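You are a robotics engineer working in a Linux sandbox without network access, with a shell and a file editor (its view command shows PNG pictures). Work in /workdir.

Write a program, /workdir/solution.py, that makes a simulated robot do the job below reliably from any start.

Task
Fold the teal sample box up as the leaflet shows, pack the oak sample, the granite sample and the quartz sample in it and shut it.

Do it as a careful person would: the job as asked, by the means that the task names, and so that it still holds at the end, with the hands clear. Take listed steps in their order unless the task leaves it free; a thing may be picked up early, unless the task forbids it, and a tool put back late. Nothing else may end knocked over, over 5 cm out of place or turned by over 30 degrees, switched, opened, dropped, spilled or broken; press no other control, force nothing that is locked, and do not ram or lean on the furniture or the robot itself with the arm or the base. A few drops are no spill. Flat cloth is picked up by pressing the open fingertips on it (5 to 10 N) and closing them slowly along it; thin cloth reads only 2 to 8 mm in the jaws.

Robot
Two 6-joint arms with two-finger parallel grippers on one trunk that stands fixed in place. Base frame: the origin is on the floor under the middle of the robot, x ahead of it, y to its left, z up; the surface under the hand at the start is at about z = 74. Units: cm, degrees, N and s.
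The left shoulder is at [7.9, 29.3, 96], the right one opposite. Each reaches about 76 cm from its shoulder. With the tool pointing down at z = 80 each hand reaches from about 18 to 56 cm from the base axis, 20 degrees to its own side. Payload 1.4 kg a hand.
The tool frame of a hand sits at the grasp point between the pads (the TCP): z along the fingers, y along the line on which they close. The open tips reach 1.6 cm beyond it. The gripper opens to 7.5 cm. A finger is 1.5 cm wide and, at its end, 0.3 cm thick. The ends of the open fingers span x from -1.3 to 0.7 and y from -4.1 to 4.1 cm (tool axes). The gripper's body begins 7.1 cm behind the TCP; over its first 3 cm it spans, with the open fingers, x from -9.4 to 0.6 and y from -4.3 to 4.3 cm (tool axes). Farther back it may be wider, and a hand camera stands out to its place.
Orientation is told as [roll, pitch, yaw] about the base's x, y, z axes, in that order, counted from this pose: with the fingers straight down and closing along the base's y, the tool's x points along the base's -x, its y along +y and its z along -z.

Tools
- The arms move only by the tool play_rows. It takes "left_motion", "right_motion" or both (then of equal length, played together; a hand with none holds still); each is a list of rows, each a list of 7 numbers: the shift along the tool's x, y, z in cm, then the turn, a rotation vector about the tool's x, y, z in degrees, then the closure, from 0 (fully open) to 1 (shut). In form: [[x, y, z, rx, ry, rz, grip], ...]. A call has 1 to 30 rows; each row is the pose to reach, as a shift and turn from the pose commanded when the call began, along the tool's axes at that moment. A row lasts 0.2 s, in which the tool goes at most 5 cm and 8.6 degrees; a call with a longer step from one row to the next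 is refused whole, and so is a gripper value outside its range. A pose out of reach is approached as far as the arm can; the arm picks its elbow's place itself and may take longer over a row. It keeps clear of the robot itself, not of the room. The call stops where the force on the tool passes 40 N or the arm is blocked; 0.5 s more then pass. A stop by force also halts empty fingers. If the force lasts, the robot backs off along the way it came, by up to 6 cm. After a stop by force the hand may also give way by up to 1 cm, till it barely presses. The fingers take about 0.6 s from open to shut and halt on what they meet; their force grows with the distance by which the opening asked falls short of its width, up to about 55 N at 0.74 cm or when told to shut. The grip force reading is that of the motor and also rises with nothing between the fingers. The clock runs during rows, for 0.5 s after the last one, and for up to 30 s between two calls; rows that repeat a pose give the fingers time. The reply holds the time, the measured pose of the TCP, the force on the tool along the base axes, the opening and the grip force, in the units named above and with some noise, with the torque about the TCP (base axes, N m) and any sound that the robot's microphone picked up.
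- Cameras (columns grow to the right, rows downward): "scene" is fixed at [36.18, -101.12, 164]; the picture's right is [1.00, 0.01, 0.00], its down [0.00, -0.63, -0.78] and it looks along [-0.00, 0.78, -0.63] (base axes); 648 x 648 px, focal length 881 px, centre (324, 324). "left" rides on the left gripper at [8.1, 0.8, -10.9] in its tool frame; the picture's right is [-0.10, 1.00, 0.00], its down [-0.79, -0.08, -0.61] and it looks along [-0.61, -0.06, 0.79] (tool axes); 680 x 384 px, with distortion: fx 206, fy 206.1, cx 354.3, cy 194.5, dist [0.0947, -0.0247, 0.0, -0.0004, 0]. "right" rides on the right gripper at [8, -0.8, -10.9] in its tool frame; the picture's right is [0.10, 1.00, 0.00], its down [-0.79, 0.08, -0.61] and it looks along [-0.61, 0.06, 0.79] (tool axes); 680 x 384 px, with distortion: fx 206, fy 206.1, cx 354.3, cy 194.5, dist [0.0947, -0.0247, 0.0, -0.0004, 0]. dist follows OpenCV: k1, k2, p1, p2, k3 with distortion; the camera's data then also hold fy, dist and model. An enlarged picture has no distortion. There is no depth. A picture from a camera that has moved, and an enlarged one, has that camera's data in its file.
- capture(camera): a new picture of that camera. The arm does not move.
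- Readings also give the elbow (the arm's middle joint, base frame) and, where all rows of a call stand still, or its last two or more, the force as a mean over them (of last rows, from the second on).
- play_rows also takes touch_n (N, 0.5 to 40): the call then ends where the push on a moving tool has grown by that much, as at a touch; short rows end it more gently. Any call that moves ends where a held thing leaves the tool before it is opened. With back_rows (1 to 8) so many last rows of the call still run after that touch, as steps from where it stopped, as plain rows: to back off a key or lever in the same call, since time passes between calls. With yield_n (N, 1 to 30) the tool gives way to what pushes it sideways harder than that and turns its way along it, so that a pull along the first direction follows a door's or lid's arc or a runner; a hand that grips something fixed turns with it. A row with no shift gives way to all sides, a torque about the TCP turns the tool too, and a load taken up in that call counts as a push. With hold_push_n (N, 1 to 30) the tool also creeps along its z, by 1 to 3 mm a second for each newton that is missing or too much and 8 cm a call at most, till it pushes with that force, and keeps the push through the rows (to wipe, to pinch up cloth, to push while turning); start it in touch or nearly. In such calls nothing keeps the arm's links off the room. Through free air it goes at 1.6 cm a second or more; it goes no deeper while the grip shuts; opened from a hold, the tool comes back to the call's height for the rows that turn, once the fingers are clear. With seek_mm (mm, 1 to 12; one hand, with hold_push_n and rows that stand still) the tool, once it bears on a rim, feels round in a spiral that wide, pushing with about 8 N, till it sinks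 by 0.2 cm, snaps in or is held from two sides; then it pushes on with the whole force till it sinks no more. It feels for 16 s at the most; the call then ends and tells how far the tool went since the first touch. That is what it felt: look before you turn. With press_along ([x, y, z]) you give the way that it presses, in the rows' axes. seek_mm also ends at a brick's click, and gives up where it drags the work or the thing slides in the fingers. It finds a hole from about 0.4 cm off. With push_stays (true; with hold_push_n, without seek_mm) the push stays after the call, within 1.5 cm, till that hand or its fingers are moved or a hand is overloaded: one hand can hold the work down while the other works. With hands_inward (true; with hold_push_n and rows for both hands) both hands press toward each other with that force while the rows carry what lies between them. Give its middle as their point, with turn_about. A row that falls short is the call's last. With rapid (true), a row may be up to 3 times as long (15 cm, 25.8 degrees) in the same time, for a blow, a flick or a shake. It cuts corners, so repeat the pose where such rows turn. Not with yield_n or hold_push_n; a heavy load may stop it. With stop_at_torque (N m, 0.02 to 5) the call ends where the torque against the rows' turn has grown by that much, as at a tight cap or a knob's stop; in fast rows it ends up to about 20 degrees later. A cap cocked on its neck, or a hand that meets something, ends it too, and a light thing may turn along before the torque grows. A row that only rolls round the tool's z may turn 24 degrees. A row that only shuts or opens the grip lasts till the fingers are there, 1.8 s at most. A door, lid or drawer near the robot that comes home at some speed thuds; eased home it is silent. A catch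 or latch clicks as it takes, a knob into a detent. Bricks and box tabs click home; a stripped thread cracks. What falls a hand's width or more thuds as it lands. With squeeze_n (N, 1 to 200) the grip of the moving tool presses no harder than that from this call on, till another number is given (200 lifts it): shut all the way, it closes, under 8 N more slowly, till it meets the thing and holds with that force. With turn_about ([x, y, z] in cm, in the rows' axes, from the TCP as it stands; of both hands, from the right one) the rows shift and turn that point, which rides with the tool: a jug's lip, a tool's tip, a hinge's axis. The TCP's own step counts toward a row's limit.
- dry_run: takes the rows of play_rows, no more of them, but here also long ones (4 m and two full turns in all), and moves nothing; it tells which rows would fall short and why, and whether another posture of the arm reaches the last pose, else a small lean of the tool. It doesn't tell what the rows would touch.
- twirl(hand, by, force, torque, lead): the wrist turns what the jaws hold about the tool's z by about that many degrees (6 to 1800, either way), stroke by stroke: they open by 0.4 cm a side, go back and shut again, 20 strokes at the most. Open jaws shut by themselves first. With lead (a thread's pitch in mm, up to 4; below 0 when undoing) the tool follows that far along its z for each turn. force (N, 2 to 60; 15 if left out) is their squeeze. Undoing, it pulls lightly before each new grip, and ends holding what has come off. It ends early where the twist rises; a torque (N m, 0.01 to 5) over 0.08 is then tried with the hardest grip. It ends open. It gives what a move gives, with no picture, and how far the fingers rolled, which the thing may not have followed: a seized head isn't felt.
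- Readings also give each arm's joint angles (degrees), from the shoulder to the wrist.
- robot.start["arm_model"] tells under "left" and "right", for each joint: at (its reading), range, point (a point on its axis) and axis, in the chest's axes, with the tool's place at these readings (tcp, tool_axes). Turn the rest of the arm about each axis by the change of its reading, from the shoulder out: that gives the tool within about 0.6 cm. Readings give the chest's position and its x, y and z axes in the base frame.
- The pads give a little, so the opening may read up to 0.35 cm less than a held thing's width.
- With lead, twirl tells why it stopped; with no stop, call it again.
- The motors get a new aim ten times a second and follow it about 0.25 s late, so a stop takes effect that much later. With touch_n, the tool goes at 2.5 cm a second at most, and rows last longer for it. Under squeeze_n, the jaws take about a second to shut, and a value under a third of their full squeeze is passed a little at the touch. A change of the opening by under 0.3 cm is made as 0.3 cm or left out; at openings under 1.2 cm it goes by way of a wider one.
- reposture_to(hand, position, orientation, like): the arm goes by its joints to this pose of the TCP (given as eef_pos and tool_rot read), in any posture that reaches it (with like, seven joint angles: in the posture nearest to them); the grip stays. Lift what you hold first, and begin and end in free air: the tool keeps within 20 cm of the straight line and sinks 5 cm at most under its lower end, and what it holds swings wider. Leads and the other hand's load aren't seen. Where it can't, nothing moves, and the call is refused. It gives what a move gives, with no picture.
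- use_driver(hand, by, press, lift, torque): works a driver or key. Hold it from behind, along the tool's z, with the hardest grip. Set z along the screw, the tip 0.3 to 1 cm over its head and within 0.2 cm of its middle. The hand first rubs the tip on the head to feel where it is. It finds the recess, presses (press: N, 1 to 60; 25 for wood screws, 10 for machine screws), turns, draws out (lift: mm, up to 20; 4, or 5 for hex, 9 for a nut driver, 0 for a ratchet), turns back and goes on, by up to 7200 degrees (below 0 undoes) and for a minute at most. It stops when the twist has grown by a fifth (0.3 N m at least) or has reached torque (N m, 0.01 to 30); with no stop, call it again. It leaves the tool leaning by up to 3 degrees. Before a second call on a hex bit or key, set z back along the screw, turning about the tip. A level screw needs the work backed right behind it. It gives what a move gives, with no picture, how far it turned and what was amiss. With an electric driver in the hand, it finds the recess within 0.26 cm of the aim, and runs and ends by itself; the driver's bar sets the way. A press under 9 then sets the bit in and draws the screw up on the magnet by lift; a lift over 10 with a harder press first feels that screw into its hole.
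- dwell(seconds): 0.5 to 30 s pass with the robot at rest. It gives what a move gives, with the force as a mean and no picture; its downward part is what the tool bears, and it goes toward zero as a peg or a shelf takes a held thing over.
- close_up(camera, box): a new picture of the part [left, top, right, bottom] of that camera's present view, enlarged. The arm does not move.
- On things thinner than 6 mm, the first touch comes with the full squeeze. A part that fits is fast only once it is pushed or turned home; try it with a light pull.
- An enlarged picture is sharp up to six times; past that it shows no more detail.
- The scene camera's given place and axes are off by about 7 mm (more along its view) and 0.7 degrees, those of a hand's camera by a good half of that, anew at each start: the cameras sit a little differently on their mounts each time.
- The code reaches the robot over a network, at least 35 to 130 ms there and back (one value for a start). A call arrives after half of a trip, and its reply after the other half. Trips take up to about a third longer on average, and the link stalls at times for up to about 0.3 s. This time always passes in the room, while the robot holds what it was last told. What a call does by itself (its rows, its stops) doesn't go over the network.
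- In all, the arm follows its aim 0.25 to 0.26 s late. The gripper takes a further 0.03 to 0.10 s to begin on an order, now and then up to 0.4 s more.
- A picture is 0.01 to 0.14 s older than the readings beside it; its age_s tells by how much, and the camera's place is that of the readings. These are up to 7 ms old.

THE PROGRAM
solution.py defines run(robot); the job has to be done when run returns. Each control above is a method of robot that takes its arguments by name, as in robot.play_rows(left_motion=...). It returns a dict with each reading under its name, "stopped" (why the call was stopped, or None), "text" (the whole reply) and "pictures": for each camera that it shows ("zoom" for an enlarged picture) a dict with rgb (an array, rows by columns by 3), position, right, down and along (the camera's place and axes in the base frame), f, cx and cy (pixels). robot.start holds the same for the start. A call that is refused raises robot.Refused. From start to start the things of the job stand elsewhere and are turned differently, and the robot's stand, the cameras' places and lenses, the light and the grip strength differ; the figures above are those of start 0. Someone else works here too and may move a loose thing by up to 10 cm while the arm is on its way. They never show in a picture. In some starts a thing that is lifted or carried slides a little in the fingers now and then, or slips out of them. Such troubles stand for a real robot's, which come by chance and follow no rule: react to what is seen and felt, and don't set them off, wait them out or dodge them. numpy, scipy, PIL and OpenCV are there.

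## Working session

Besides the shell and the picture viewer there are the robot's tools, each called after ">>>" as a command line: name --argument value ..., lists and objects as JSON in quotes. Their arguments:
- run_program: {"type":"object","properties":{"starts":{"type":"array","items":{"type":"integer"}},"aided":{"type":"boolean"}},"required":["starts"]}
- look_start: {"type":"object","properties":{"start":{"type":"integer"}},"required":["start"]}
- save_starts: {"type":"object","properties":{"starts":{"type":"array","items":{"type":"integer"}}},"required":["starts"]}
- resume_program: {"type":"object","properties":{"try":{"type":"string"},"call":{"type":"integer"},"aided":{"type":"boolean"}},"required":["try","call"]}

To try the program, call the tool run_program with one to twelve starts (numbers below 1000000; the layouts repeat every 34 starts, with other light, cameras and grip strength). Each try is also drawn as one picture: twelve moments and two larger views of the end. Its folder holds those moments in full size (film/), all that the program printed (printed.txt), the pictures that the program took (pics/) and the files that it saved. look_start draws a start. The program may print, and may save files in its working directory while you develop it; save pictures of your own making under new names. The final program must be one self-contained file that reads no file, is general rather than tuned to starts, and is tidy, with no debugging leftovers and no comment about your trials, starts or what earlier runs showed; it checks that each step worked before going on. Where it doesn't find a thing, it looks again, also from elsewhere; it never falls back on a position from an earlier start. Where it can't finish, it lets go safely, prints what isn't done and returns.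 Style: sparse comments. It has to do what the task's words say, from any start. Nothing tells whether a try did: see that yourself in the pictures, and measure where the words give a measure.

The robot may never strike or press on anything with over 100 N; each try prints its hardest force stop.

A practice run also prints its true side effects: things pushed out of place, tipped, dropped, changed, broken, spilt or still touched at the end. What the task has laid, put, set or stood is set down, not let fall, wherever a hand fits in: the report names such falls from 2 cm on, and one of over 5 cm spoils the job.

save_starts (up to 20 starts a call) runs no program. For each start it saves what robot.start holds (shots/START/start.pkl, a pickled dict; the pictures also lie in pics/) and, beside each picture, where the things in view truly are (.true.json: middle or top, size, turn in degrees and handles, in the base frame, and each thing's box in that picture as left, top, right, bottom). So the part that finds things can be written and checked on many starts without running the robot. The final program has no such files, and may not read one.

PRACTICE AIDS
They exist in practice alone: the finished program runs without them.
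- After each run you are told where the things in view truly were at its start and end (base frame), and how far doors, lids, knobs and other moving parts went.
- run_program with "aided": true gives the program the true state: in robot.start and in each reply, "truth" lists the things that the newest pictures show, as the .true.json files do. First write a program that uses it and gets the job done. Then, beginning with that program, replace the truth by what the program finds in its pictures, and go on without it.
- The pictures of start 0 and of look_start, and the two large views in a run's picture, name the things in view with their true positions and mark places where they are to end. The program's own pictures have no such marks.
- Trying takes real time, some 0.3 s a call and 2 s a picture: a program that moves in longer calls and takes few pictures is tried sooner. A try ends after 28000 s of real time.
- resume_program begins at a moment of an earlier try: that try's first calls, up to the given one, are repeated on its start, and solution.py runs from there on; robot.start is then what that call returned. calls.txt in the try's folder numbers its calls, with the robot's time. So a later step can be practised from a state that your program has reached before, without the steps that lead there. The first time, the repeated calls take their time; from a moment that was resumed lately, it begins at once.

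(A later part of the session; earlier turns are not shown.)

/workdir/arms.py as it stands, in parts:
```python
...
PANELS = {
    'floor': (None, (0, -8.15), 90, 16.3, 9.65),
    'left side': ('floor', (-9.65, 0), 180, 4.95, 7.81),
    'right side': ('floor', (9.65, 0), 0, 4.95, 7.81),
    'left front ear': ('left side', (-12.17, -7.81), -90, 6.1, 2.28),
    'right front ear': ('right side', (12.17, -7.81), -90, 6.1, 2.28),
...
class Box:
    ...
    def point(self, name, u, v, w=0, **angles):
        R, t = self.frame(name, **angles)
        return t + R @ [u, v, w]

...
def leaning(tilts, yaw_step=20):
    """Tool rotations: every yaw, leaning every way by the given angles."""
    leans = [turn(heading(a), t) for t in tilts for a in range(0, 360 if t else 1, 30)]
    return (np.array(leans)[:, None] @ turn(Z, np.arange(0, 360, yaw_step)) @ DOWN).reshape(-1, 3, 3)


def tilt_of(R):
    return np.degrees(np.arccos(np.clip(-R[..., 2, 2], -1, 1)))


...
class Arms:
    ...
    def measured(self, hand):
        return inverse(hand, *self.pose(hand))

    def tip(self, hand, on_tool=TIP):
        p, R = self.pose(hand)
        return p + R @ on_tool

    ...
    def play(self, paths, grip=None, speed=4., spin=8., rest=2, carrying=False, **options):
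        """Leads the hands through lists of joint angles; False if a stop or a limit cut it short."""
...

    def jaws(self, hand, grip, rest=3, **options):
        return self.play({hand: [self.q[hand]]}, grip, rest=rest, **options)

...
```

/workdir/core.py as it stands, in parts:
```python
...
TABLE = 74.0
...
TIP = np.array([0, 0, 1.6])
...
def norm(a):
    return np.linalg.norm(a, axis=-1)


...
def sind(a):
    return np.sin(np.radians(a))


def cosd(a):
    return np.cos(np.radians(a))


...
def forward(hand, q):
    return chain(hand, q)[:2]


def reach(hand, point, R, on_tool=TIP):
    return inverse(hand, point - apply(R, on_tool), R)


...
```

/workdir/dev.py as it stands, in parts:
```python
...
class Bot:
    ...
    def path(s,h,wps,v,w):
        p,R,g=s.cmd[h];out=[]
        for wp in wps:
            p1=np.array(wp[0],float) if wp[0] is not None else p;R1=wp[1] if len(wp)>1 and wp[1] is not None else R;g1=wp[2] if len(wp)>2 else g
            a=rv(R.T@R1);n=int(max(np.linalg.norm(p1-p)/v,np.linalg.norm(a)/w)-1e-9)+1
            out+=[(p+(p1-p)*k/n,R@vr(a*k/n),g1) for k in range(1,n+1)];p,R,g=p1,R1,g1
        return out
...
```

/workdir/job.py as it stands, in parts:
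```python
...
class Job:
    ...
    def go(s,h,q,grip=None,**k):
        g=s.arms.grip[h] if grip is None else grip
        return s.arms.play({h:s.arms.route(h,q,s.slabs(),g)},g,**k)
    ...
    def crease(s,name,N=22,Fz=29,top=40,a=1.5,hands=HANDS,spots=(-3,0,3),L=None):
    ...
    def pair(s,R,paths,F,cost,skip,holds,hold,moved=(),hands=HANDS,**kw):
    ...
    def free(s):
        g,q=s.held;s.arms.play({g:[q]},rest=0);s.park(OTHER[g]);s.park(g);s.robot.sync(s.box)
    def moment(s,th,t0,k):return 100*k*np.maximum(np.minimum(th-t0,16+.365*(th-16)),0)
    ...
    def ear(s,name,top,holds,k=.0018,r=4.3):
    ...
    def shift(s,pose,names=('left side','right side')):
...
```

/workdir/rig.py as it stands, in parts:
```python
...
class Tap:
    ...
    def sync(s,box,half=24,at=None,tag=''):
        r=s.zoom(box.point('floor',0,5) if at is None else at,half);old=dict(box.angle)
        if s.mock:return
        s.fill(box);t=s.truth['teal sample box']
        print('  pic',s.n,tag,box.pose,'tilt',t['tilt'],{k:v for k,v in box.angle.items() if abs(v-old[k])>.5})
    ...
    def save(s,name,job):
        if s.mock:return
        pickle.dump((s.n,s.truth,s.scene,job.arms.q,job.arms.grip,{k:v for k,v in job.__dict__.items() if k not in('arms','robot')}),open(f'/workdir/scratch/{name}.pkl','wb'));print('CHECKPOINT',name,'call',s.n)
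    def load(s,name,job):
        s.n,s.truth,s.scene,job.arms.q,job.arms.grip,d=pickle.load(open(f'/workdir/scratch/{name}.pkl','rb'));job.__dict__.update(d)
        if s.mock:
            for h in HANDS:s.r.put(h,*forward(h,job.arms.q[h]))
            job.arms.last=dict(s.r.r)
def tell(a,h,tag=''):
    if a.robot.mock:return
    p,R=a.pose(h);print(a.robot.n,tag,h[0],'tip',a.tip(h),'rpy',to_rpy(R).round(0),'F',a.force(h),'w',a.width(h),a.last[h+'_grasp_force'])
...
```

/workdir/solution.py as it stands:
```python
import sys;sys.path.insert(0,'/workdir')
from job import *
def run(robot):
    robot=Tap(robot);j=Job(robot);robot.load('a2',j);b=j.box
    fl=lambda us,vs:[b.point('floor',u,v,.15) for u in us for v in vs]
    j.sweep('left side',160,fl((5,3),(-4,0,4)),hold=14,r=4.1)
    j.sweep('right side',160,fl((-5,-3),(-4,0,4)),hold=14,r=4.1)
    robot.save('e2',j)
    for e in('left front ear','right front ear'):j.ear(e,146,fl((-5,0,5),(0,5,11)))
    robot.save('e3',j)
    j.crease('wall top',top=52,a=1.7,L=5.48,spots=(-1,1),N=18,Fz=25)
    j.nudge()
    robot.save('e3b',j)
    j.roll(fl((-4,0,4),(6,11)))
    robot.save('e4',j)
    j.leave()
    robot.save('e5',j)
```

```bash
cd /workdir; cat job.py; cat rig.py
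```

```text
from rig import *
class Job:
    def __init__(s,robot):
        s.robot=robot;s.arms=Arms(robot);s.box=Box(0,0,0);"teal sample box" in robot.truth and robot.fill(s.box);s.things=[]
    def slabs(s,skip=(),**k):return s.box.slabs(skip,**k)+s.things
    def go(s,h,q,grip=None,**k):
        g=s.arms.grip[h] if grip is None else grip
        return s.arms.play({h:s.arms.route(h,q,s.slabs(),g)},g,**k)
    def park(s,h):s.go(h,park(h),rest=0)
    def crease(s,name,N=22,Fz=29,top=40,a=1.5,hands=HANDS,spots=(-3,0,3),L=None):
        A=s.arms;H,e,n,m=s.box.crease(name);L=L or PANELS[name][3];nu=np.degrees(np.arctan2(n[1],n[0]))
        th=np.linspace(0,top,6);roll=lambda a:np.degrees(np.arctan2(L*sind(th),a+L*cosd(th)))
        plans=[]
        for h in hands:
            for flip in(1,-1):
                phis=np.arange(-25,26,5.);R0=turn(n,phis)@turn(Z,nu-90*flip)@DOWN
                for x in spots:
                    P=H+e*x-n*a+Z*CARD/2
                    st=Stroke(h,turn(e,roll(a))@R0[:,None],[P]*6,[0,0,-Fz],[0,-flip*3.3,1.6],.1,np.abs(phis)/25+abs(x)/10,s.slabs())
                    plans.append((st.score,h,flip,P,st,phis[st.choice]))
        _,h,flip,P,st,phi=max(plans,key=lambda p:p[0]);print('crease',name,h,'flip',flip,'phi',phi,'margin %.1f'%st.margin)
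        R0=st.R[0];cx=0 if abs(phi)<3 else .6*np.sign(-R0[2,0]);inner=lambda w:np.array([cx,-flip*(w/2+.1),1.6])
        s.park(OTHER[h]);r=-2.
        s.go(h,reach(h,P+Z*1.2,turn(e,r)@R0,inner(7.5)),0,squeeze_n=N)
        for i in range(6):
            A.play({h:[loaded(h,reach(h,P,turn(e,r)@R0,inner(7.5)),P+n*1.5,[0,0,-Fz])]},speed=.8)
            d=np.array(A.last[h+'_ft_torque'])@e/A.force(h)[2]*100
            if abs(d+2.3)<.8 or s.robot.mock:break
            r+=np.clip((d+2.3)*.8,-3,3)
        tell(A,h,'cop %.1f r %.1f'%(d,r))
        A.jaws(h,1,8,squeeze_n=N);tell(A,h,'clamp')
        w=A.width(h) if not s.robot.mock else a+L;P=A.tip(h,inner(w));R=A.pose(h)[1] if not s.robot.mock else R0;a=w-L
        if s.robot.mock:P=plans[0][3]*0+H-n*a
        span=np.hypot(L*sind(th),a+L*cosd(th))
        q=[loaded(h,reach(h,P,turn(e,t)@R,inner(sp)),P,[0,0,-Fz]) for t,sp in zip(roll(a),span)]
        A.play({h:q[1:]},rest=0);tell(A,h,'rolled');s.robot.sync(s.box)
        A.play({h:[A.measured(h)]},rest=0);A.jaws(h,0)
        p,R=forward(h,A.q[h]);A.play({h:[inverse(h,p+Z*4+n*.5,R)]},rest=0);s.park(h);s.robot.sync(s.box)
    def pair(s,R,paths,F,cost,skip,holds,hold,moved=(),hands=HANDS,**kw):
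        plans=[];RH=leaning([0,15,30,42],30)
        for h in hands:
            for c,pts in paths:
                f=Stroke(h,R,pts,F,cost=cost+c,slabs=s.slabs(skip),**kw)
                if f.margin<-.5:continue
                line=np.asarray(F)[np.argmax(norm(np.asarray(F)[:,:2]))];line=np.cross(line,Z)/norm(line[:2])
                for P in holds:
                    o=Stroke(OTHER[h],RH,[P],[0,0,-hold],cost=tilt_of(RH)/50+abs((P-pts[len(pts)//2])@line)/8,slabs=s.slabs()+list(moved),avoid=f.swept)
                    plans.append((f.score+o.score,f,o,P,pts))
        _,f,o,P,pts=max(plans,key=lambda p:p[0]);h,g=f.hand,o.hand;A=s.arms
        print(' pair',h,pts[0],to_rpy(f.R[0]).round(0),'margin %.1f'%f.margin,'holder',P,to_rpy(o.R[0]).round(0),'%.1f'%o.margin)
        s.go(g,reach(g,P+Z*1.2,o.R[0]),1,squeeze_n=200,rest=0);A.play({g:o.command},speed=1);tell(A,g,'hold')
        s.held=g,reach(g,P+Z*2,o.R[0])
        return f,pts
    def free(s):
        g,q=s.held;s.arms.play({g:[q]},rest=0);s.park(OTHER[g]);s.park(g);s.robot.sync(s.box)
    def moment(s,th,t0,k):return 100*k*np.maximum(np.minimum(th-t0,16+.365*(th-16)),0)
    def sweep(s,name,top,holds,hold=20,k=.006,r=3.9,spots=(-3,0,3),look=(),more=(1,1.8,2.8)):
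        A=s.arms;H,e,n,m=s.box.crease(name);L=PANELS[name][3];t0=s.box.angle[name];r=min(r,L-1)
        th=np.array([t0,*[t for t in(30,45,60,75,90,105,120,135,150) if t0+5<t<top-5],top]);d=np.outer(cosd(th),n)+np.outer(sind(th),m);nrm=np.outer(sind(th),n)-np.outer(cosd(th),m)
        tips=np.where((th<90)[:,None],d*L-Z*(L-r)+n*.5,d*r+nrm*.45);tips[0,2]=-.1 if t0<55 else tips[0,2];tips[:,2]=np.maximum(tips[:,2],-.1)
        gam=np.interp(th,[0,60,90,120,150,180],[10,10,-10,-50,-78,-90]);M=s.moment(th,t0,k)*np.interp(th,[120,150,160],more)
        F=(M/np.where(th<90,L,r)/sind(th+gam))[:,None]*(np.outer(sind(gam),m)-np.outer(cosd(gam),n))
        tips=np.vstack([tips[0]+n*1.3,tips]);F=np.vstack([[0,0,0],F]);th=np.r_[t0,th]
        R=leaning([0,8,16,24]);lean=-np.degrees(np.arcsin(R[:,:,2]@n));ok=(R[:,:,0]@n<.25)&(lean>-3);R,lean=R[ok],lean[ok]
        kids=[name]+[c for c in PANELS if PANELS[c][0]==name];print('sweep',name)
        f,pts=s.pair(R,[(abs(x)/10,H+e*x+tips) for x in spots],F,np.abs(lean-14)/20+tilt_of(R)/50,kids,holds,hold,s.slabs(**{name:top}));h=f.hand
        s.go(h,reach(h,pts[0]+Z*1.5,f.R[0]),1,squeeze_n=200);lag=A.tip(h)-pts[0]-Z*1.5
        A.play({h:[reach(h,pts[0]-Z*.3,f.R[0])]},speed=1);tell(A,h,'down')
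        i=1
        for t in (*look,top):
            j=np.searchsorted(th,t,'right')
            if j>i:
                A.play({h:f.command[i:j]},speed=1.5,rest=8);i=j;tell(A,h,'%d want %s %s'%(th[j-1],pts[j-1],-F[j-1]));s.robot.sync(s.box)
        if s.robot.mock:s.box.angle[name]=.635*(top-16)
        back=[reach(h,pts[j]+Z*(j<len(th)-1)*.5,f.R[0]) for j in range(len(th)-1,0,-1) if th[j]>=85]
        A.play({h:back+[reach(h,pts[0]-n*(L-1)+Z*7,f.R[0])]},speed=2,rest=0);s.free()
    def ear(s,name,top,holds,k=.0018,r=4.3):
        A=s.arms;H,e,n,m=s.box.crease(name);t0=s.box.angle[name];th=np.r_[t0-20,np.linspace(t0,top,8)]
        d=np.outer(cosd(th),n)+np.outer(sind(th),m);nrm=np.outer(sind(th),n)-np.outer(cosd(th),m)
        tips=H+d*r+nrm*.6;tips[:,2]=tips[:,2]+.3;F=-nrm*(s.moment(th,t0,k)/r)[:,None]
        R=leaning([0,10,20]);cost=tilt_of(R)/15+1.5*np.maximum(R[:,:,0]@nrm[-3],0)+(R[:,:,0]@nrm[-3])*.5;print('ear',name)
        f,pts=s.pair(R,[(0,tips)],F,cost,[name,PANELS[name][0]],holds,12);h=f.hand
        s.go(h,f.q[0],1,squeeze_n=200,rest=0);A.play({h:f.command[1:]},speed=1.5);tell(A,h,'want %s %s'%(pts[-1],-F[-1]));s.robot.sync(s.box)
        A.play({h:list(f.q[::-1][:5])+[reach(h,pts[4]+Z*5,f.R[0])]},speed=2,rest=0);s.free()
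        if s.robot.mock:s.box.angle[name]=.635*(top-16)
    def shift(s,pose,names=('left side','right side')):
        A=s.arms;plans=[];goal=Box(*pose);goal.angle=s.box.angle
        for name in names:
            if s.box.angle[name]<60:continue
            lean=90-s.box.angle[name];mid=np.array(PANELS[name][1]);out=heading(PANELS[name][2])[:2]
            for h in HANDS:
                for x in(-4,0,4):
                    pts=[b.point(name,*(mid+out*2.2+[0,x])) for b in(s.box,goal)];phis=np.tile(np.arange(-30,31,10.),2);flips=np.repeat([90,-90],7)
                    R=np.stack([turn(e,-lean)@turn(n,phis)@turn(Z,np.degrees(np.arctan2(n[1],n[0]))+flips)@DOWN for _,e,n,_ in(s.box.crease(name),goal.crease(name))],1)
                    f=Stroke(h,R,pts,grip=.5,cost=np.abs(phis)/30+abs(x-4)/10);plans.append((f.score,f,name))
        _,f,name=max(plans,key=lambda p:p[0]);h=f.hand;print('shift',name,h,'margin %.1f'%f.margin);s.park(OTHER[h])
        s.go(h,f.q[0],.5);A.jaws(h,1,5,squeeze_n=20);tell(A,h,'grip')
        A.play({h:[A.raised(h,f.q[0],.6),A.raised(h,f.q[1],.6),f.q[1]]},speed=2,spin=4);A.jaws(h,.5,2);s.box.pose[:]=pose
        A.play({h:[A.raised(h,f.q[1],5)]},rest=0);s.park(h);s.robot.sync(s.box)
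    def roll(s,holds,lean=35,span=6.,phis=np.arange(-30,31,10.)):
        A=s.arms;H,e,n,m=s.box.crease('front wall');nu=np.degrees(np.arctan2(n[1],n[0]))
        # out, up, force out, force up, opening, lean
        T=np.array([[12,-.1,0,0,0,lean],[9.2,0,-1,0,0,lean],[8.7,2.6,-1,1.2,0,lean],[7.1,5.3,-2,.8,0,lean],[4.9,7.3,-2.5,-.3,0,lean],
           [4.9,7.3,-2.5,-.3,span,lean],[2.1,8.4,-2.8,-1.5,span,lean],[-1.2,8,-2.7,-2.8,span,lean],[-3.3,6.8,-2.4,-3.8,span,lean],[-4.1,5.1,-2,-5,span,lean],[-4,4,-1.5,-6,5.4,lean],
           [-3.2,3,-1,-8,3.8,20],[-2.5,2.4,-.5,-10,2.6,5],[-2.2,2.2,0,-10,2.3,0],[-.9,2,0,-6,0,0]])
        pts=H+np.outer(T[:,0],n)+np.outer(T[:,1],m);F=np.outer(T[:,2],n)+np.outer(T[:,3],m);grips=1-T[:,4]/7.5;print('roll');plans=[]
        skip=['front wall','wall top','inner wall','left front ear','right front ear']
        for flip in(1,-1):
            R=turn(e,-T[:,5])@(turn(n,phis)@turn(Z,nu-90*flip)@DOWN)[:,None];on=np.c_[0*grips,-flip*np.maximum(T[:,4],1*(T[:,5]<1))/2,0*grips+1.6]
            plans+=[(Stroke(h,R,pts,F,on,.3,np.abs(phis)/20).score,h,R,on) for h in HANDS]
        _,h,R,on=max(plans,key=lambda p:p[0])
        f,pts=s.pair(R,[(0,pts)],F,np.abs(phis)/20,skip,holds,16,hands=[h],on_tool=on,grip=.3)
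        s.go(h,A.raised(h,f.q[0],1.5),1,squeeze_n=200,rest=0);A.play({h:[A.raised(h,f.q[0],-.3)]},speed=1);tell(A,h,'down')
        for a,b in((1,3),(3,5),(5,6),(6,8),(8,10),(10,12),(12,14),(14,15)):
            A.play({h:f.command[a:b]},grips[a:b],speed=1,spin=3,rest=2+5*(b==15),squeeze_n=200);tell(A,h,'pusher %s want %s'%(A.tip(h,on[b-1]),pts[b-1]));s.robot.sync(s.box,13,H)
        s.pinching=h
    def seat(s):
        A=s.arms;h=s.pinching;g=OTHER[h];H,e,n,m=s.box.crease('front wall');nu=np.degrees(np.arctan2(n[1],n[0]));on=[-1.8,0,.3]
        O=np.array([(side,yaw,roll,pitch) for side in(0,180) for yaw in(-30,-15,0,15,30) for roll in(-20,-10,0,10,20) for pitch in(25,35)],float)
        R=turn(n,O[:,2])@turn(Z,nu+180+O[:,0]+O[:,1])@DOWN@turn(Y,O[:,3]);C=abs(O[:,1])/40+abs(O[:,2])/20+O[:,0]/300
        av=(balls(h,A.measured(h),.9),balls(h,A.q[h],.9));pl=[]
        for u in(-7.5,-5.5,5.5,7.5):
            P=s.box.point('floor',u,-7.7,5.5);f=Stroke(g,R,[P,P+Z*2],[[0,0,-32],[0,0,0]],on,cost=C,avoid=av);pl.append((f.score,f,P))
        _,f,P=max(pl,key=lambda p:p[0]);print('seat',P,to_rpy(f.R[0]),f.margin)
        A.play({g:[A.measured(g)]},rest=0);s.go(g,f.q[1]);tell(A,g,'edge %s'%A.tip(g,on))
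        for F in(8,16,24,30,35):
            A.play({g:[loaded(g,f.q[0],P,-Z*F)]},speed=1.2);tell(A,g,'edge %s'%A.tip(g,on));s.robot.sync(s.box,11,H)
            if F==16:A.jaws(h,1-1.3/7.5,3);tell(A,h)
        s.robot.save('d5',s)
        A.play({g:[f.q[1]]});s.robot.sync(s.box,11,H)
        A.play({h:[A.measured(h)]});A.jaws(h,.1);A.play({h:[A.raised(h,A.q[h],7)]},rest=0);s.robot.sync(s.box)
    def nudge(s,force=4):
        A=s.arms;plans=[];R0=leaning([0,10,20])
        for names in(('left side','right side'),('right side','left side')):
            for v in(-4,0,4):
                fs=[]
                for h,name in zip(HANDS,names):
                    H,e,n,m=s.box.crease(name);P=H+m*3.8+s.box.frame('floor')[0][:,1]*v;R=R0[R0[:,:,0]@n<.25]
                    fs.append(Stroke(h,R,[P+n*2.8,P+n*.5],[0*n,-n*force],cost=tilt_of(R)/20,slabs=s.slabs([name]),avoid=fs[0].swept if fs else None))
                plans.append((fs[0].score+fs[1].score-abs(v)/8,fs))
        fs=max(plans,key=lambda p:p[0])[1];print('nudge',[(to_rpy(f.R[0]).round(0),round(f.margin,1)) for f in fs])
        for f in fs:s.go(f.hand,f.q[0],1,squeeze_n=200,rest=0)
        A.play({f.hand:f.command[1:] for f in fs},speed=1,rest=3)
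        for h in HANDS:tell(A,h)
        s.robot.sync(s.box);A.play({f.hand:[f.q[0],A.raised(f.hand,f.q[0],4)] for f in fs},speed=2,rest=0)
        for h in HANDS:s.park(h)
        s.robot.sync(s.box)
    def leave(s):
        A=s.arms;h=s.pinching;A.play({h:[A.measured(h)]});A.jaws(h,.1);A.play({h:[A.raised(h,A.q[h],7)]},rest=0);s.free()
"""dev harness: counts calls, keeps truth, checkpoints"""
import pickle,json,numpy as np
from arms import *
from kin import to_rpy
np.set_printoptions(precision=1,suppress=True,linewidth=200)
class Tap:
    def __init__(s,robot):
        s.mock=type(robot).__name__=='Mock';s.r=robot;s.start=robot.start;s.n=0;s.truth={};s.Refused=getattr(robot,'Refused',Exception)
        s.scene=robot.start.get('pictures',{}).get('scene');s.upd(robot.start)
    def upd(s,r):
        for t in r.get('truth',[]) or []: s.truth[t['name'].replace('teal sample box ','')]=t
    def __getattr__(s,f):
        def call(**kw):
            s.n+=1;r=getattr(s.r,f)(**kw);s.upd(r)
            if f not in('close_up','capture'):
                x=[l[:170] for l in r['text'].split('\n') if l.strip() and not l.startswith(('clock','left_','right_','chest','left joints','right joints','truth','stops so'))]
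                x+=[f'{k}={r[k]}' for k in r if 'sound' in k or 'hear' in k]
                if x: print('  !!',s.n,x)
            return r
        return call
    def zoom(s,P,half=20):
        c=s.scene;d=np.array(P)-c['position'];z=d@c['along'];x=c['cx']+c['f']*(d@c['right'])/z;y=c['cy']+c['f']*(d@c['down'])/z
        h=min(half*c['f']/z,323);x=np.clip(x,h,648-h);y=np.clip(y,h,648-h)
        return s.close_up(camera='scene',box=[int(x-h),int(y-h),int(x+h),int(y+h)])
    def sync(s,box,half=24,at=None,tag=''):
        r=s.zoom(box.point('floor',0,5) if at is None else at,half);old=dict(box.angle)
        if s.mock:return
        s.fill(box);t=s.truth['teal sample box']
        print('  pic',s.n,tag,box.pose,'tilt',t['tilt'],{k:v for k,v in box.angle.items() if abs(v-old[k])>.5})
    def fill(s,box):
        t=s.truth['teal sample box'];box.pose[:]=*t['centre'][:2],t['yaw']
        for k in box.angle:
            if 'now' in s.truth.get(k,{}):box.angle[k]=s.truth[k]['now']
    def save(s,name,job):
        if s.mock:return
        pickle.dump((s.n,s.truth,s.scene,job.arms.q,job.arms.grip,{k:v for k,v in job.__dict__.items() if k not in('arms','robot')}),open(f'/workdir/scratch/{name}.pkl','wb'));print('CHECKPOINT',name,'call',s.n)
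    def load(s,name,job):
        s.n,s.truth,s.scene,job.arms.q,job.arms.grip,d=pickle.load(open(f'/workdir/scratch/{name}.pkl','rb'));job.__dict__.update(d)
        if s.mock:
            for h in HANDS:s.r.put(h,*forward(h,job.arms.q[h]))
            job.arms.last=dict(s.r.r)
def tell(a,h,tag=''):
    if a.robot.mock:return
    p,R=a.pose(h);print(a.robot.n,tag,h[0],'tip',a.tip(h),'rpy',to_rpy(R).round(0),'F',a.force(h),'w',a.width(h),a.last[h+'_grasp_force'])
class Mock:
    mock=1
    def __init__(s,n):
        s.start=pickle.load(open(f'/workdir/shots/{n}/start.pkl','rb'))
        s.start['truth']=[t for c in('scene','left','right') for t in json.load(open(f'/workdir/shots/{n}/pics/000_{c}.true.json'))['things']]
        s.r={k:v for k,v in s.start.items() if k!='truth'};s.r['text']='';s.r['stopped']=None
    def put(s,h,p,R):s.r[h+'_eef_pos']=list(p);s.r[h+'_tool_rot']=list(to_rpy(R))
    def play_rows(s,**kw):
        for h in HANDS:
            m=kw.get(h+'_motion')
            if m:
                p=np.array(s.r[h+'_eef_pos']);R=Rotation.from_euler('xyz',s.r[h+'_tool_rot'],degrees=True).as_matrix()@DOWN
                for row in m:
                    P,Q=p+R@row[:3],R@Rotation.from_rotvec(row[3:6],degrees=True).as_matrix();q=inverse(h,P,Q)
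                    if slack(q)<-6.1 or trunk_gap(balls(h,q,row[6]))<0:print('MOCK LIMIT',h,P,np.degrees(q),trunk_gap(balls(h,q,row[6])));break
                s.put(h,P,Q)
        r=dict(s.r);r.update({h+'_mean force':[0,0,10.] for h in HANDS});return r
    def __getattr__(s,n):return lambda **k:dict(s.r)
if __name__=='__main__':
    import sys,runpy,time;t=time.time()
    runpy.run_path('solution.py')['run'](Mock(int(sys.argv[1])));print('mock done %.0f s'%(time.time()-t))
```

```bash
cd /workdir; sed -i "s/spots=(-1,1),N=18,Fz=25)/spots=(-1,1),N=18,Fz=25,hands=['right'])/" solution.py; python rig.py 2 2>&1 | tail -30
```

```text
sweep left side
 pair right [27.4  1.8 77.9] [-12. -10.  81.] margin 2.7 holder [44.9  6.8 74.3] [-0.  0. 60.] 2.1
sweep right side
 pair left [52.3  3.1 78. ] [-1.  8. 80.] margin 2.8 holder [35.1  2.2 74.3] [ 15.   0. -60.] 2.2
ear left front ear
 pair right [28.9 -9.6 77. ] [  0.   0. -60.] margin 4.2 holder [34.8  7.2 74.3] [-15.  -0.  -0.] 2.1
ear right front ear
 pair right [52.7 -8.3 77. ] [  0.   0. -80.] margin 1.9 holder [40.1  2.5 74.3] [  15.   -0. -120.] 2.2
crease wall top right flip -1 phi 25.0 margin 2.0
nudge [(array([-10.,   0.,  60.]), np.float64(2.1)), (array([ -0.,  -0., 100.]), np.float64(2.2))]
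roll
 pair right [ 41.2 -17.6  74.1] [35. -0.  3.] margin 2.3 holder [39.8  8.5 74.3] [-0.  0. 60.] 2.9
mock done 6 s
```

>>> resume_program --try "030_start2" --call 70 --aided true

```text
start 2: the program ran to its end; ended at 350 s after 90 calls; force stops 1, the hardest at 40 N; side effects: none; picture: runs/044_start2/film.png
truly, at the start (base frame, cm): teal sample box middle [38.0, 2.9, 74.1], turned 4.0 degrees; oak sample middle [39.7, 46.0, 75.0], turned 92.0 degrees; teal sample box inside top [37.9, 3.1, 74.3], turned 4.0 degrees; granite sample middle [36.8, -26.3, 75.0], turned 143.0 degrees; quartz sample middle [57.8, -21.0, 75.0], turned -96.0 degrees; teal sample box left front ear middle [26.6, -8.6, 74.1], turned to -0.0 degrees (shut 90.0, open 0.0); teal sample box left back ear middle [25.2, 12.6, 74.1], turned to 0.0 degrees (shut 90.0, open 0.0); teal sample box back wall middle [37.2, 13.5, 74.1], turned to -0.0 degrees (shut 90.0, open 0.0); teal sample box inner wall middle [39.1, -13.2, 74.1], turned to -0.0 degrees (shut 90.0, open 0.0); teal sample box wall top middle [38.9, -10.4, 74.1], turned to -0.0 degrees (shut 90.0, open 0.0); teal sample box front wall middle [38.7, -7.7, 74.1], turned to -0.0 degrees (shut 90.0, open 0.0); teal sample box left side middle [25.9, 2.1, 74.1], turned to 0.0 degrees (shut 90.0, open 0.0); teal sample box left lid wing middle [25.4, 23.2, 74.1], turned to 0.0 degrees (shut 90.0, open 0.0); teal sample box lid middle [36.5, 23.6, 74.1], turned to 0.0 degrees (shut 90.0, open 0.0); teal sample box right back ear middle [49.3, 14.3, 74.1], turned to 0.0 degrees (shut 90.0, open 0.0); teal sample box right lid wing middle [47.6, 24.7, 74.1], turned to 0.0 degrees (shut 90.0, open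 0.0)
truly, at the end (base frame, cm): teal sample box middle [36.6, 8.2, 74.2], turned 0.0 degrees; oak sample middle [39.7, 46.0, 75.0], turned 92.0 degrees; teal sample box inside top [36.6, 8.4, 74.3], turned 0.0 degrees; granite sample middle [36.8, -26.3, 75.0], turned 143.0 degrees; quartz sample middle [57.8, -21.0, 75.0], turned -96.0 degrees; teal sample box lid middle [36.7, 28.9, 74.2], turned to -0.1 degrees (shut 90.0, open 0.0); teal sample box left lid wing middle [25.6, 29.3, 74.2], turned to 0.0 degrees (shut 90.0, open 0.0); teal sample box lid flap middle [36.8, 38.6, 74.2], turned to 0.0 degrees (shut 90.0, open 0.0); teal sample box left back ear middle [25.1, 18.2, 76.5], turned to -39.7 degrees (shut 90.0, open 0.0); teal sample box back wall middle [36.6, 18.8, 74.2], turned to 0.1 degrees (shut 90.0, open 0.0); teal sample box right lid wing middle [47.8, 29.2, 74.2], turned to 0.0 degrees (shut 90.0, open 0.0); teal sample box right back ear middle [48.3, 18.1, 76.4], turned to -38.8 degrees (shut 90.0, open 0.0); teal sample box inner wall middle [36.5, -7.3, 75.9], turned to 43.0 degrees (shut 90.0, open 0.0); teal sample box left side middle [26.8, 8.3, 76.6], turned to 87.7 degrees (shut 90.0, open 0.0); teal sample box wall top middle [36.5, -5.2, 74.2], turned to 0.7 degrees (shut 90.0, open 0.0); teal sample box right side middle [46.5, 8.1, 76.6], turned to 82.7 degrees (shut 90.0, open 0.0)
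truly, parts that move: teal sample box left front ear turns from 90 (shut) to 0 (open) degrees: -0 at the start, -77.9 to 155.4 on the way, 80.6 at the end; teal sample box left back ear turns from 90 (shut) to 0 (open) degrees: 0 at the start, -77.8 to 0 on the way, -39.7 at the end; teal sample box back wall turns from 90 (shut) to 0 (open) degrees: -0 at the start, -0 to 9.5 on the way, 0.1 at the end; teal sample box inner wall turns from 90 (shut) to 0 (open) degrees: -0 at the start, -0 to 77.1 on the way, 43 at the end; teal sample box wall top turns from 90 (shut) to 0 (open) degrees: -0 at the start, -0.3 to 8.8 on the way, 0.7 at the end; teal sample box front wall turns from 90 (shut) to 0 (open) degrees: -0 at the start, -4 to 1 on the way, 0.2 at the end; teal sample box left side turns from 90 (shut) to 0 (open) degrees: 0 at the start, 0 to 160.8 on the way, 87.7 at the end; teal sample box left lid wing turns from 90 (shut) to 0 (open) degrees: 0 at the start, 0 to 0 on the way, 0 at the end
[36.7 10.9 73.9] rpy [ 2. -1. 60.] F [ 0.   1.  15.1] w 0.0 38.1
137 down r tip [ 37.7 -16.7  73.9] rpy [34. -0.  1.] F [-0.5 -1.5  2.9] w 0.0 37.6
138 pusher [ 37.5 -13.2  75.9] want [ 37.5 -12.9  76.8] r tip [ 37.5 -13.2  75.9] rpy [35.  0.  1.] F [ 1.  -1.  -2.6] w 0.0 37.4
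  pic 139  [37.2  3.9  1. ] tilt 1 {'right side': 86.1, 'front wall': 1.0, 'wall top': 4.1, 'inner wall': 31.8, 'back wall': 1.0}
140 pusher [ 37.4 -11.2  79.5] want [37.4 -9.1 81.5] r tip [ 37.4 -11.2  79.5] rpy [31.  0.  0.] F [ 1.4 -7.6 -0.7] w 0.0 37.0
  pic 141  [37.2  4.   1. ] tilt 7 {'left side': 85.1, 'right side': 89.9, 'front wall': -1.6, 'wall top': 8.8, 'inner wall': 54.1, 'back wall': 6.8}
142 pusher [ 37.6 -10.4  80.4] want [37.4 -9.1 81.5] r tip [ 37.6 -13.   78.9] rpy [30. -0.  0.] F [ 0.3 -4.8  0.1] w 5.95 0.0
  pic 143  [37.2  4.5  2. ] tilt 9 {'left side': 87.7, 'right side': 92.2, 'left back ear': -40.0, 'right back ear': -43.1, 'front wall': -2.2, 'inner wall': 57.0, 'back wall': 9.5}
144 pusher [37.4 -8.6 78.9] want [37.3 -3.  82.2] r tip [ 37.4 -11.4  77.7] rpy [23.  0. -1.] F [  0.4 -17.3   2.4] w 5.86 0.1
  pic 145  [37.1  6.   2. ] tilt 5 {'right side': 87.9, 'right back ear': -41.6, 'front wall': -3.0, 'wall top': 6.5, 'inner wall': 67.6, 'back wall': 5.4}
146 pusher [36.3 -6.6 76.7] want [37.3 -0.1 79.2] r tip [36.2 -9.4 75.6] rpy [22.  3. -1.] F [ -1.9 -19.7  12.1] w 5.89 0.0
  pic 147  [36.6  8.2  0. ] tilt 1 {'right side': 82.9, 'right front ear': 6.2, 'right back ear': -38.9, 'wall top': 3.1, 'inner wall': 75.0, 'back wall': 0.8}
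148 pusher [36.3 -7.2 75.1] want [37.3 -1.  77.2] r tip [36.3 -9.1 74.9] rpy [ 9.  3. -0.] F [ -0.6 -13.6  10.5] w 3.72 0.0
  pic 149  [36.6  8.2  0. ] tilt 1 {'right front ear': 6.8, 'inner wall': 76.4}
150 pusher [36.3 -8.5 75.7] want [37.3 -2.  76.4] r tip [36.4 -9.6 75.9] rpy [-12.   3.  -0.] F [ -1.7 -11.4  10.6] w 2.2 0.0
  pic 151  [36.6  8.2  0. ] tilt 1 {'inner wall': 77.1}
152 pusher [36.4 -8.  75.5] want [37.3 -3.3 76.2] r tip [36.5 -8.5 75.6] rpy [-10.   2.   0.] F [ 0.1 -6.1  7.1] w 0.0 42.1
  pic 153  [36.6  8.2  0. ] tilt 1 {'front wall': -3.1, 'inner wall': 75.1}
CHECKPOINT e4 call 153
  !! 156 ['stopped in row 2 (left hand): the force on the tool passed its limit at 40 N (the readings are from after the stop); the commanded pose is now the measured one']
  pic 160  [36.6  8.2  0. ] tilt 0 {'right front ear': 4.6, 'front wall': 0.2, 'wall top': 0.7, 'inner wall': 43.0, 'back wall': 0.1}
CHECKPOINT e5 call 160
```

```bash
cd /workdir; cat runs/044_start2/printed.txt | cut -c1-220; ls runs/044_start2/pics
```

```text
sweep left side
 pair right [27.4  1.8 77.9] [-12. -10.  81.] margin 2.7 holder [44.9  6.8 74.3] [-0.  0. 60.] 2.1
72 hold l tip [44.3  7.6 74. ] rpy [ 2. -1. 60.] F [-0.7  1.4 15.2] w 0.0 38.1
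74 down r tip [27.5  2.1 78.2] rpy [-12. -11.  81.] F [0.2 0.1 0.5] w 0.0 41.8
75 160 want [34.   2.2 75.9] [-4.1 -0.2 29.5] r tip [34.1  1.6 75.1] rpy [-13.  -9.  80.] F [-2.2 -0.4 24.5] w 0.0 41.9
  pic 76  [40.1  2.5  3. ] tilt 0 {'left side': 160.8, 'left front ear': -77.9, 'left back ear': -77.8}
  !! 77 ['right hand out of reach, approached as far as the arm can: row 14 (row 14: the arm would meet the other arm; short by 1.8 cm and 0.0 degrees)']
  pic 81  [40.1  2.5  3. ] tilt 0 {'left side': 90.1, 'left front ear': -39.5, 'left back ear': -39.5}
sweep right side
 pair left [52.3  3.1 78. ] [-1.  8. 80.] margin 2.8 holder [35.1  2.2 74.3] [ 15.   0. -60.] 2.2
83 hold r tip [34.1  0.3 73.8] rpy [ 11.  -2. -60.] F [-0.8 -1.3 11.7] w 0.0 42.1
85 down l tip [52.7  3.2 78.7] rpy [-3.  8. 80.] F [0.3 0.2 0.5] w 0.0 37.7
86 160 want [46.2  2.8 75.9] [ 4.1  0.2 29.5] l tip [46.1  4.  74.3] rpy [-1.  6. 80.] F [ 5.5  0.1 24.3] w 0.0 38.0
  pic 87  [40.1  2.5  3. ] tilt 0 {'right side': 160.2, 'right front ear': -75.8, 'right back ear': -73.2}
  pic 92  [40.1  2.5  3. ] tilt 0 {'right side': 92.0, 'right front ear': -39.2, 'right back ear': -38.5}
CHECKPOINT e2 call 92
ear left front ear
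 pair right [27.  -7.7 77. ] [  0.   0. -60.] margin 2.3 holder [34.8  7.2 74.3] [-15.   0. -30.] 2.3
94 hold l tip [35.1  7.7 74.1] rpy [-14.  -0. -30.] F [ 0.3  0.7 10.2] w 0.0 37.9
96 want [33.6 -2.4 77. ] [ 2.3 -1.4 -0. ] r tip [32.7 -2.6 78.1] rpy [ -2.   1. -59.] F [-0.3 -0.8  0.1] w 0.0 42.3
  pic 97  [40.1  2.6  3. ] tilt 0 {'left side': 82.2, 'left front ear': 155.4}
  pic 102  [40.1  2.6  3. ] tilt 0 {'left front ear': 81.1}
ear right front ear
 pair right [54.1 -6.2 77.1] [  6.   8. -80.] margin 2.3 holder [40.1  2.6 74.3] [  15.   -0. -120.] 1.8
104 hold l tip [39.   3.2 74.2] rpy [  12.   -0. -120.] F [-1.6  0.9 13.1] w 0.0 37.5
106 want [47.  -1.6 76.9] [-2.1 -1.6 -0.1] r tip [49.4 -0.6 79.2] rpy [ 13.  10. -79.] F [-1.4 -0.5  0.1] w 0.0 42.2
  pic 107  [40.   3.2  4. ] tilt 0 {'right front ear': 4.7}
  pic 112  [40.   3.2  4. ] tilt 0 {}
CHECKPOINT e3 call 112
crease wall top right flip -1 phi 10.0 margin 2.9
116 cop -2.2 r -3.1 r tip [ 39.6 -13.4  73.9] rpy [-0. -8.  4.] F [-0.7 -0.9 22. ] w 7.47 0.1
117 clamp r tip [ 39.6 -13.3  73.9] rpy [ 0. -8.  4.] F [-1.  -0.7 21.7] w 6.01 15.5
118 rolled r tip [ 40.  -12.   76.5] rpy [-46.  -5.   9.] F [-0.3 -1.8 25.8] w 5.08 6.5
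  pic 119  [40.   2.9  4. ] tilt 0 {'right side': 82.1, 'right front ear': 5.5, 'wall top': 6.1, 'inner wall': 48.4}
  !! 120 ['stopped in row 3 (right hand): the held thing left the tool; the commanded pose is now the measured one']
  pic 125  [40.1  3.6  4. ] tilt 0 {'right front ear': 4.6, 'wall top': -0.3, 'inner wall': 19.8}
nudge [(array([ 0.,  0., 80.]), np.float64(1.6)), (array([ -0.,   0., 100.]), np.float64(1.7))]
  !! 127 ['right hand out of reach, approached as far as the arm can: row 14 (row 14: the arm would meet the other arm; short by 0.7 cm and 2.0 degrees)']
128  l tip [47.3  4.9 76.5] rpy [ 7. -0. 78.] F [ 1.4 -0.7 -0.5] w 0.0 37.7
128  r tip [32.3  3.9 78.5] rpy [ -5.  -1. 101.] F [-1.2 -1.5  0.1] w 0.0 38.0
  pic 129  [37.5  3.9  2. ] tilt 0 {'left side': 85.2, 'right side': 93.9}
  !! 130 ['left hand out of reach, approached as far as the arm can: row 5 (row 5: the arm would meet the other arm; short by 0.8 cm and 0.0 degrees)', 'right hand out of reach, approached as far as the arm can: row 5 (r
  pic 133  [37.2  3.9  1. ] tilt 0 {'left side': 80.5, 'right side': 92.2}
CHECKPOINT e3b call 133
roll
 pair right [ 37.6 -16.2  74.1] [35.  0.  1.] margin 2.3 holder [37.1  9.9 74.3] [ 0.  0. 60.] 2.7
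135 hold l tip [36.7 10.9 73.9] rpy [ 2. -1. 60.] F [ 0.   1.  15.1] w 0.0 38.1
137 down r tip [ 37.7 -16.7  73.9] rpy [34. -0.  1.] F [-0.5 -1.5  2.9] w 0.0 37.6
138 pusher [ 37.5 -13.2  75.9] want [ 37.5 -12.9  76.8] r tip [ 37.5 -13.2  75.9] rpy [35.  0.  1.] F [ 1.  -1.  -2.6] w 0.0 37.4
  pic 139  [37.2  3.9  1. ] tilt 1 {'right side': 86.1, 'front wall': 1.0, 'wall top': 4.1, 'inner wall': 31.8, 'back wall': 1.0}
140 pusher [ 37.4 -11.2  79.5] want [37.4 -9.1 81.5] r tip [ 37.4 -11.2  79.5] rpy [31.  0.  0.] F [ 1.4 -7.6 -0.7] w 0.0 37.0
  pic 141  [37.2  4.   1. ] tilt 7 {'left side': 85.1, 'right side': 89.9, 'front wall': -1.6, 'wall top': 8.8, 'inner wall': 54.1, 'back wall': 6.8}
142 pusher [ 37.6 -10.4  80.4] want [37.4 -9.1 81.5] r tip [ 37.6 -13.   78.9] rpy [30. -0.  0.] F [ 0.3 -4.8  0.1] w 5.95 0.0
  pic 143  [37.2  4.5  2. ] tilt 9 {'left side': 87.7, 'right side': 92.2, 'left back ear': -40.0, 'right back ear': -43.1, 'front wall': -2.2, 'inner wall': 57.0, 'back wall': 9.5}
144 pusher [37.4 -8.6 78.9] want [37.3 -3.  82.2] r tip [ 37.4 -11.4  77.7] rpy [23.  0. -1.] F [  0.4 -17.3   2.4] w 5.86 0.1
  pic 145  [37.1  6.   2. ] tilt 5 {'right side': 87.9, 'right back ear': -41.6, 'front wall': -3.0, 'wall top': 6.5, 'inner wall': 67.6, 'back wall': 5.4}
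146 pusher [36.3 -6.6 76.7] want [37.3 -0.1 79.2] r tip [36.2 -9.4 75.6] rpy [22.  3. -1.] F [ -1.9 -19.7  12.1] w 5.89 0.0
  pic 147  [36.6  8.2  0. ] tilt 1 {'right side': 82.9, 'right front ear': 6.2, 'right back ear': -38.9, 'wall top': 3.1, 'inner wall': 75.0, 'back wall': 0.8}
148 pusher [36.3 -7.2 75.1] want [37.3 -1.  77.2] r tip [36.3 -9.1 74.9] rpy [ 9.  3. -0.] F [ -0.6 -13.6  10.5] w 3.72 0.0
  pic 149  [36.6  8.2  0. ] tilt 1 {'right front ear': 6.8, 'inner wall': 76.4}
150 pusher [36.3 -8.5 75.7] want [37.3 -2.  76.4] r tip [36.4 -9.6 75.9] rpy [-12.   3.  -0.] F [ -1.7 -11.4  10.6] w 2.2 0.0
  pic 151  [36.6  8.2  0. ] tilt 1 {'inner wall': 77.1}
152 pusher [36.4 -8.  75.5] want [37.3 -3.3 76.2] r tip [36.5 -8.5 75.6] rpy [-10.   2.   0.] F [ 0.1 -6.1  7.1] w 0.0 42.1
  pic 153  [36.6  8.2  0. ] tilt 1 {'front wall': -3.1, 'inner wall': 75.1}
CHECKPOINT e4 call 153
  !! 156 ['stopped in row 2 (left hand): the force on the tool passed its limit at 40 N (the readings are from after the stop); the commanded pose is now the measured one']
  pic 160  [36.6  8.2  0. ] tilt 0 {'right front ear': 4.6, 'front wall': 0.2, 'wall top': 0.7, 'inner wall': 43.0, 'back wall': 0.1}
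CHECKPOINT e5 call 160
095_zoom.json
095_zoom.png
102_zoom.json
102_zoom.png
108_zoom.json
108_zoom.png
116_zoom.json
116_zoom.png
122_zoom.json
122_zoom.png
128_zoom.json
128_zoom.png
133_zoom.json
133_zoom.png
139_zoom.json
139_zoom.png
145_zoom.json
145_zoom.png
153_zoom.json
153_zoom.png
160_zoom.json
160_zoom.png
165_zoom.json
165_zoom.png
169_zoom.json
169_zoom.png
176_zoom.json
176_zoom.png
178_zoom.json
178_zoom.png
180_zoom.json
180_zoom.png
182_zoom.json
182_zoom.png
184_zoom.json
184_zoom.png
186_zoom.json
186_zoom.png
189_zoom.json
189_zoom.png
191_zoom.json
191_zoom.png
198_zoom.json
198_zoom.png
```

```bash
cd /workdir
python - <<'E'
import re
s=open('arms.py').read()
s=s.replace('''    def jaws(self''','''    def settle(self, hand, goal, near=.25):
        """Takes up the slack of the joints until the tip reads as it should."""
        p, R = forward(hand, goal)
        for _ in range(3):
            if norm(self.tip(hand) - p - R @ TIP) < near:
                break
            self.play({hand: [self.q[hand] + np.clip(goal - self.measured(hand), -.04, .04)]})

    def jaws(self''')
open('arms.py','w').write(s)
s=open('job.py').read()
a=s.index("    def ear(");b=s.index("    def shift(")
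s=s[:a]+'''    def ear(s,name,top,holds,k=.0018,r=4.0,dwell=0,times=1):
        A=s.arms;H,e,n,m=s.box.crease(name);t0=s.box.angle[name];th=np.r_[t0-20,np.linspace(t0,top,8)]
        d=np.outer(cosd(th),n)+np.outer(sind(th),m);nrm=np.outer(sind(th),n)-np.outer(cosd(th),m)
        tips=H+d*r+nrm*.6;tips[:,2]=TABLE+1.9;F=-nrm*(s.moment(th,t0,k)*np.interp(th,[130,160],[1,2])/r)[:,None]
        R=leaning([0,10,20]);cost=tilt_of(R)/15+1.5*np.maximum(R[:,:,0]@nrm[-3],0)+(R[:,:,0]@nrm[-3])*.5;print('ear',name)
        f,pts=s.pair(R,[(0,tips)],F,cost,[name,PANELS[name][0]],holds,16);h=f.hand
        s.go(h,f.q[0],1,squeeze_n=200);tell(A,h,'want %s'%pts[0]);A.settle(h,f.q[0]);tell(A,h)
        for i in range(times):
            A.play({h:f.command[1+4*(i>0):]},speed=1.5);tell(A,h,'want %s %s'%(pts[-1],-F[-1]));s.robot.sync(s.box)
            if dwell:s.robot.dwell(seconds=dwell);s.robot.sync(s.box)
            A.play({h:list(f.q[::-1][:6])},speed=2);s.robot.sync(s.box)
        A.play({h:[reach(h,pts[3]+Z*5,f.R[0])]},speed=2,rest=0);s.free()
        if s.robot.mock:s.box.angle[name]=.635*(top-16)
'''+s[b:]
open('job.py','w').write(s)
E
cat > solution.py <<'E'
import sys;sys.path.insert(0,'/workdir')
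from job import *
def run(robot):
    robot=Tap(robot);j=Job(robot);robot.load('e2',j);b=j.box
    fl=lambda us,vs:[b.point('floor',u,v,.15) for u in us for v in vs]
    j.ear('left front ear',155,fl((-5,0,5),(0,5,11)),dwell=25)
    j.ear('right front ear',155,fl((-5,0,5),(0,5,11)),times=3)
    robot.save('e3',j)
E
python rig.py 2 | tail
```

```text
ear left front ear
 pair right [27.2 -7.5 75.9] [  0.   0. -60.] margin 2.6 holder [35.1  2.2 74.3] [-24. -35. -52.] 2.0
ear right front ear
 pair right [53.9 -6.1 75.9] [  6.   8. -80.] margin 2.2 holder [40.1  2.5 74.3] [  15.   -0. -120.] 2.4
mock done 2 s
```

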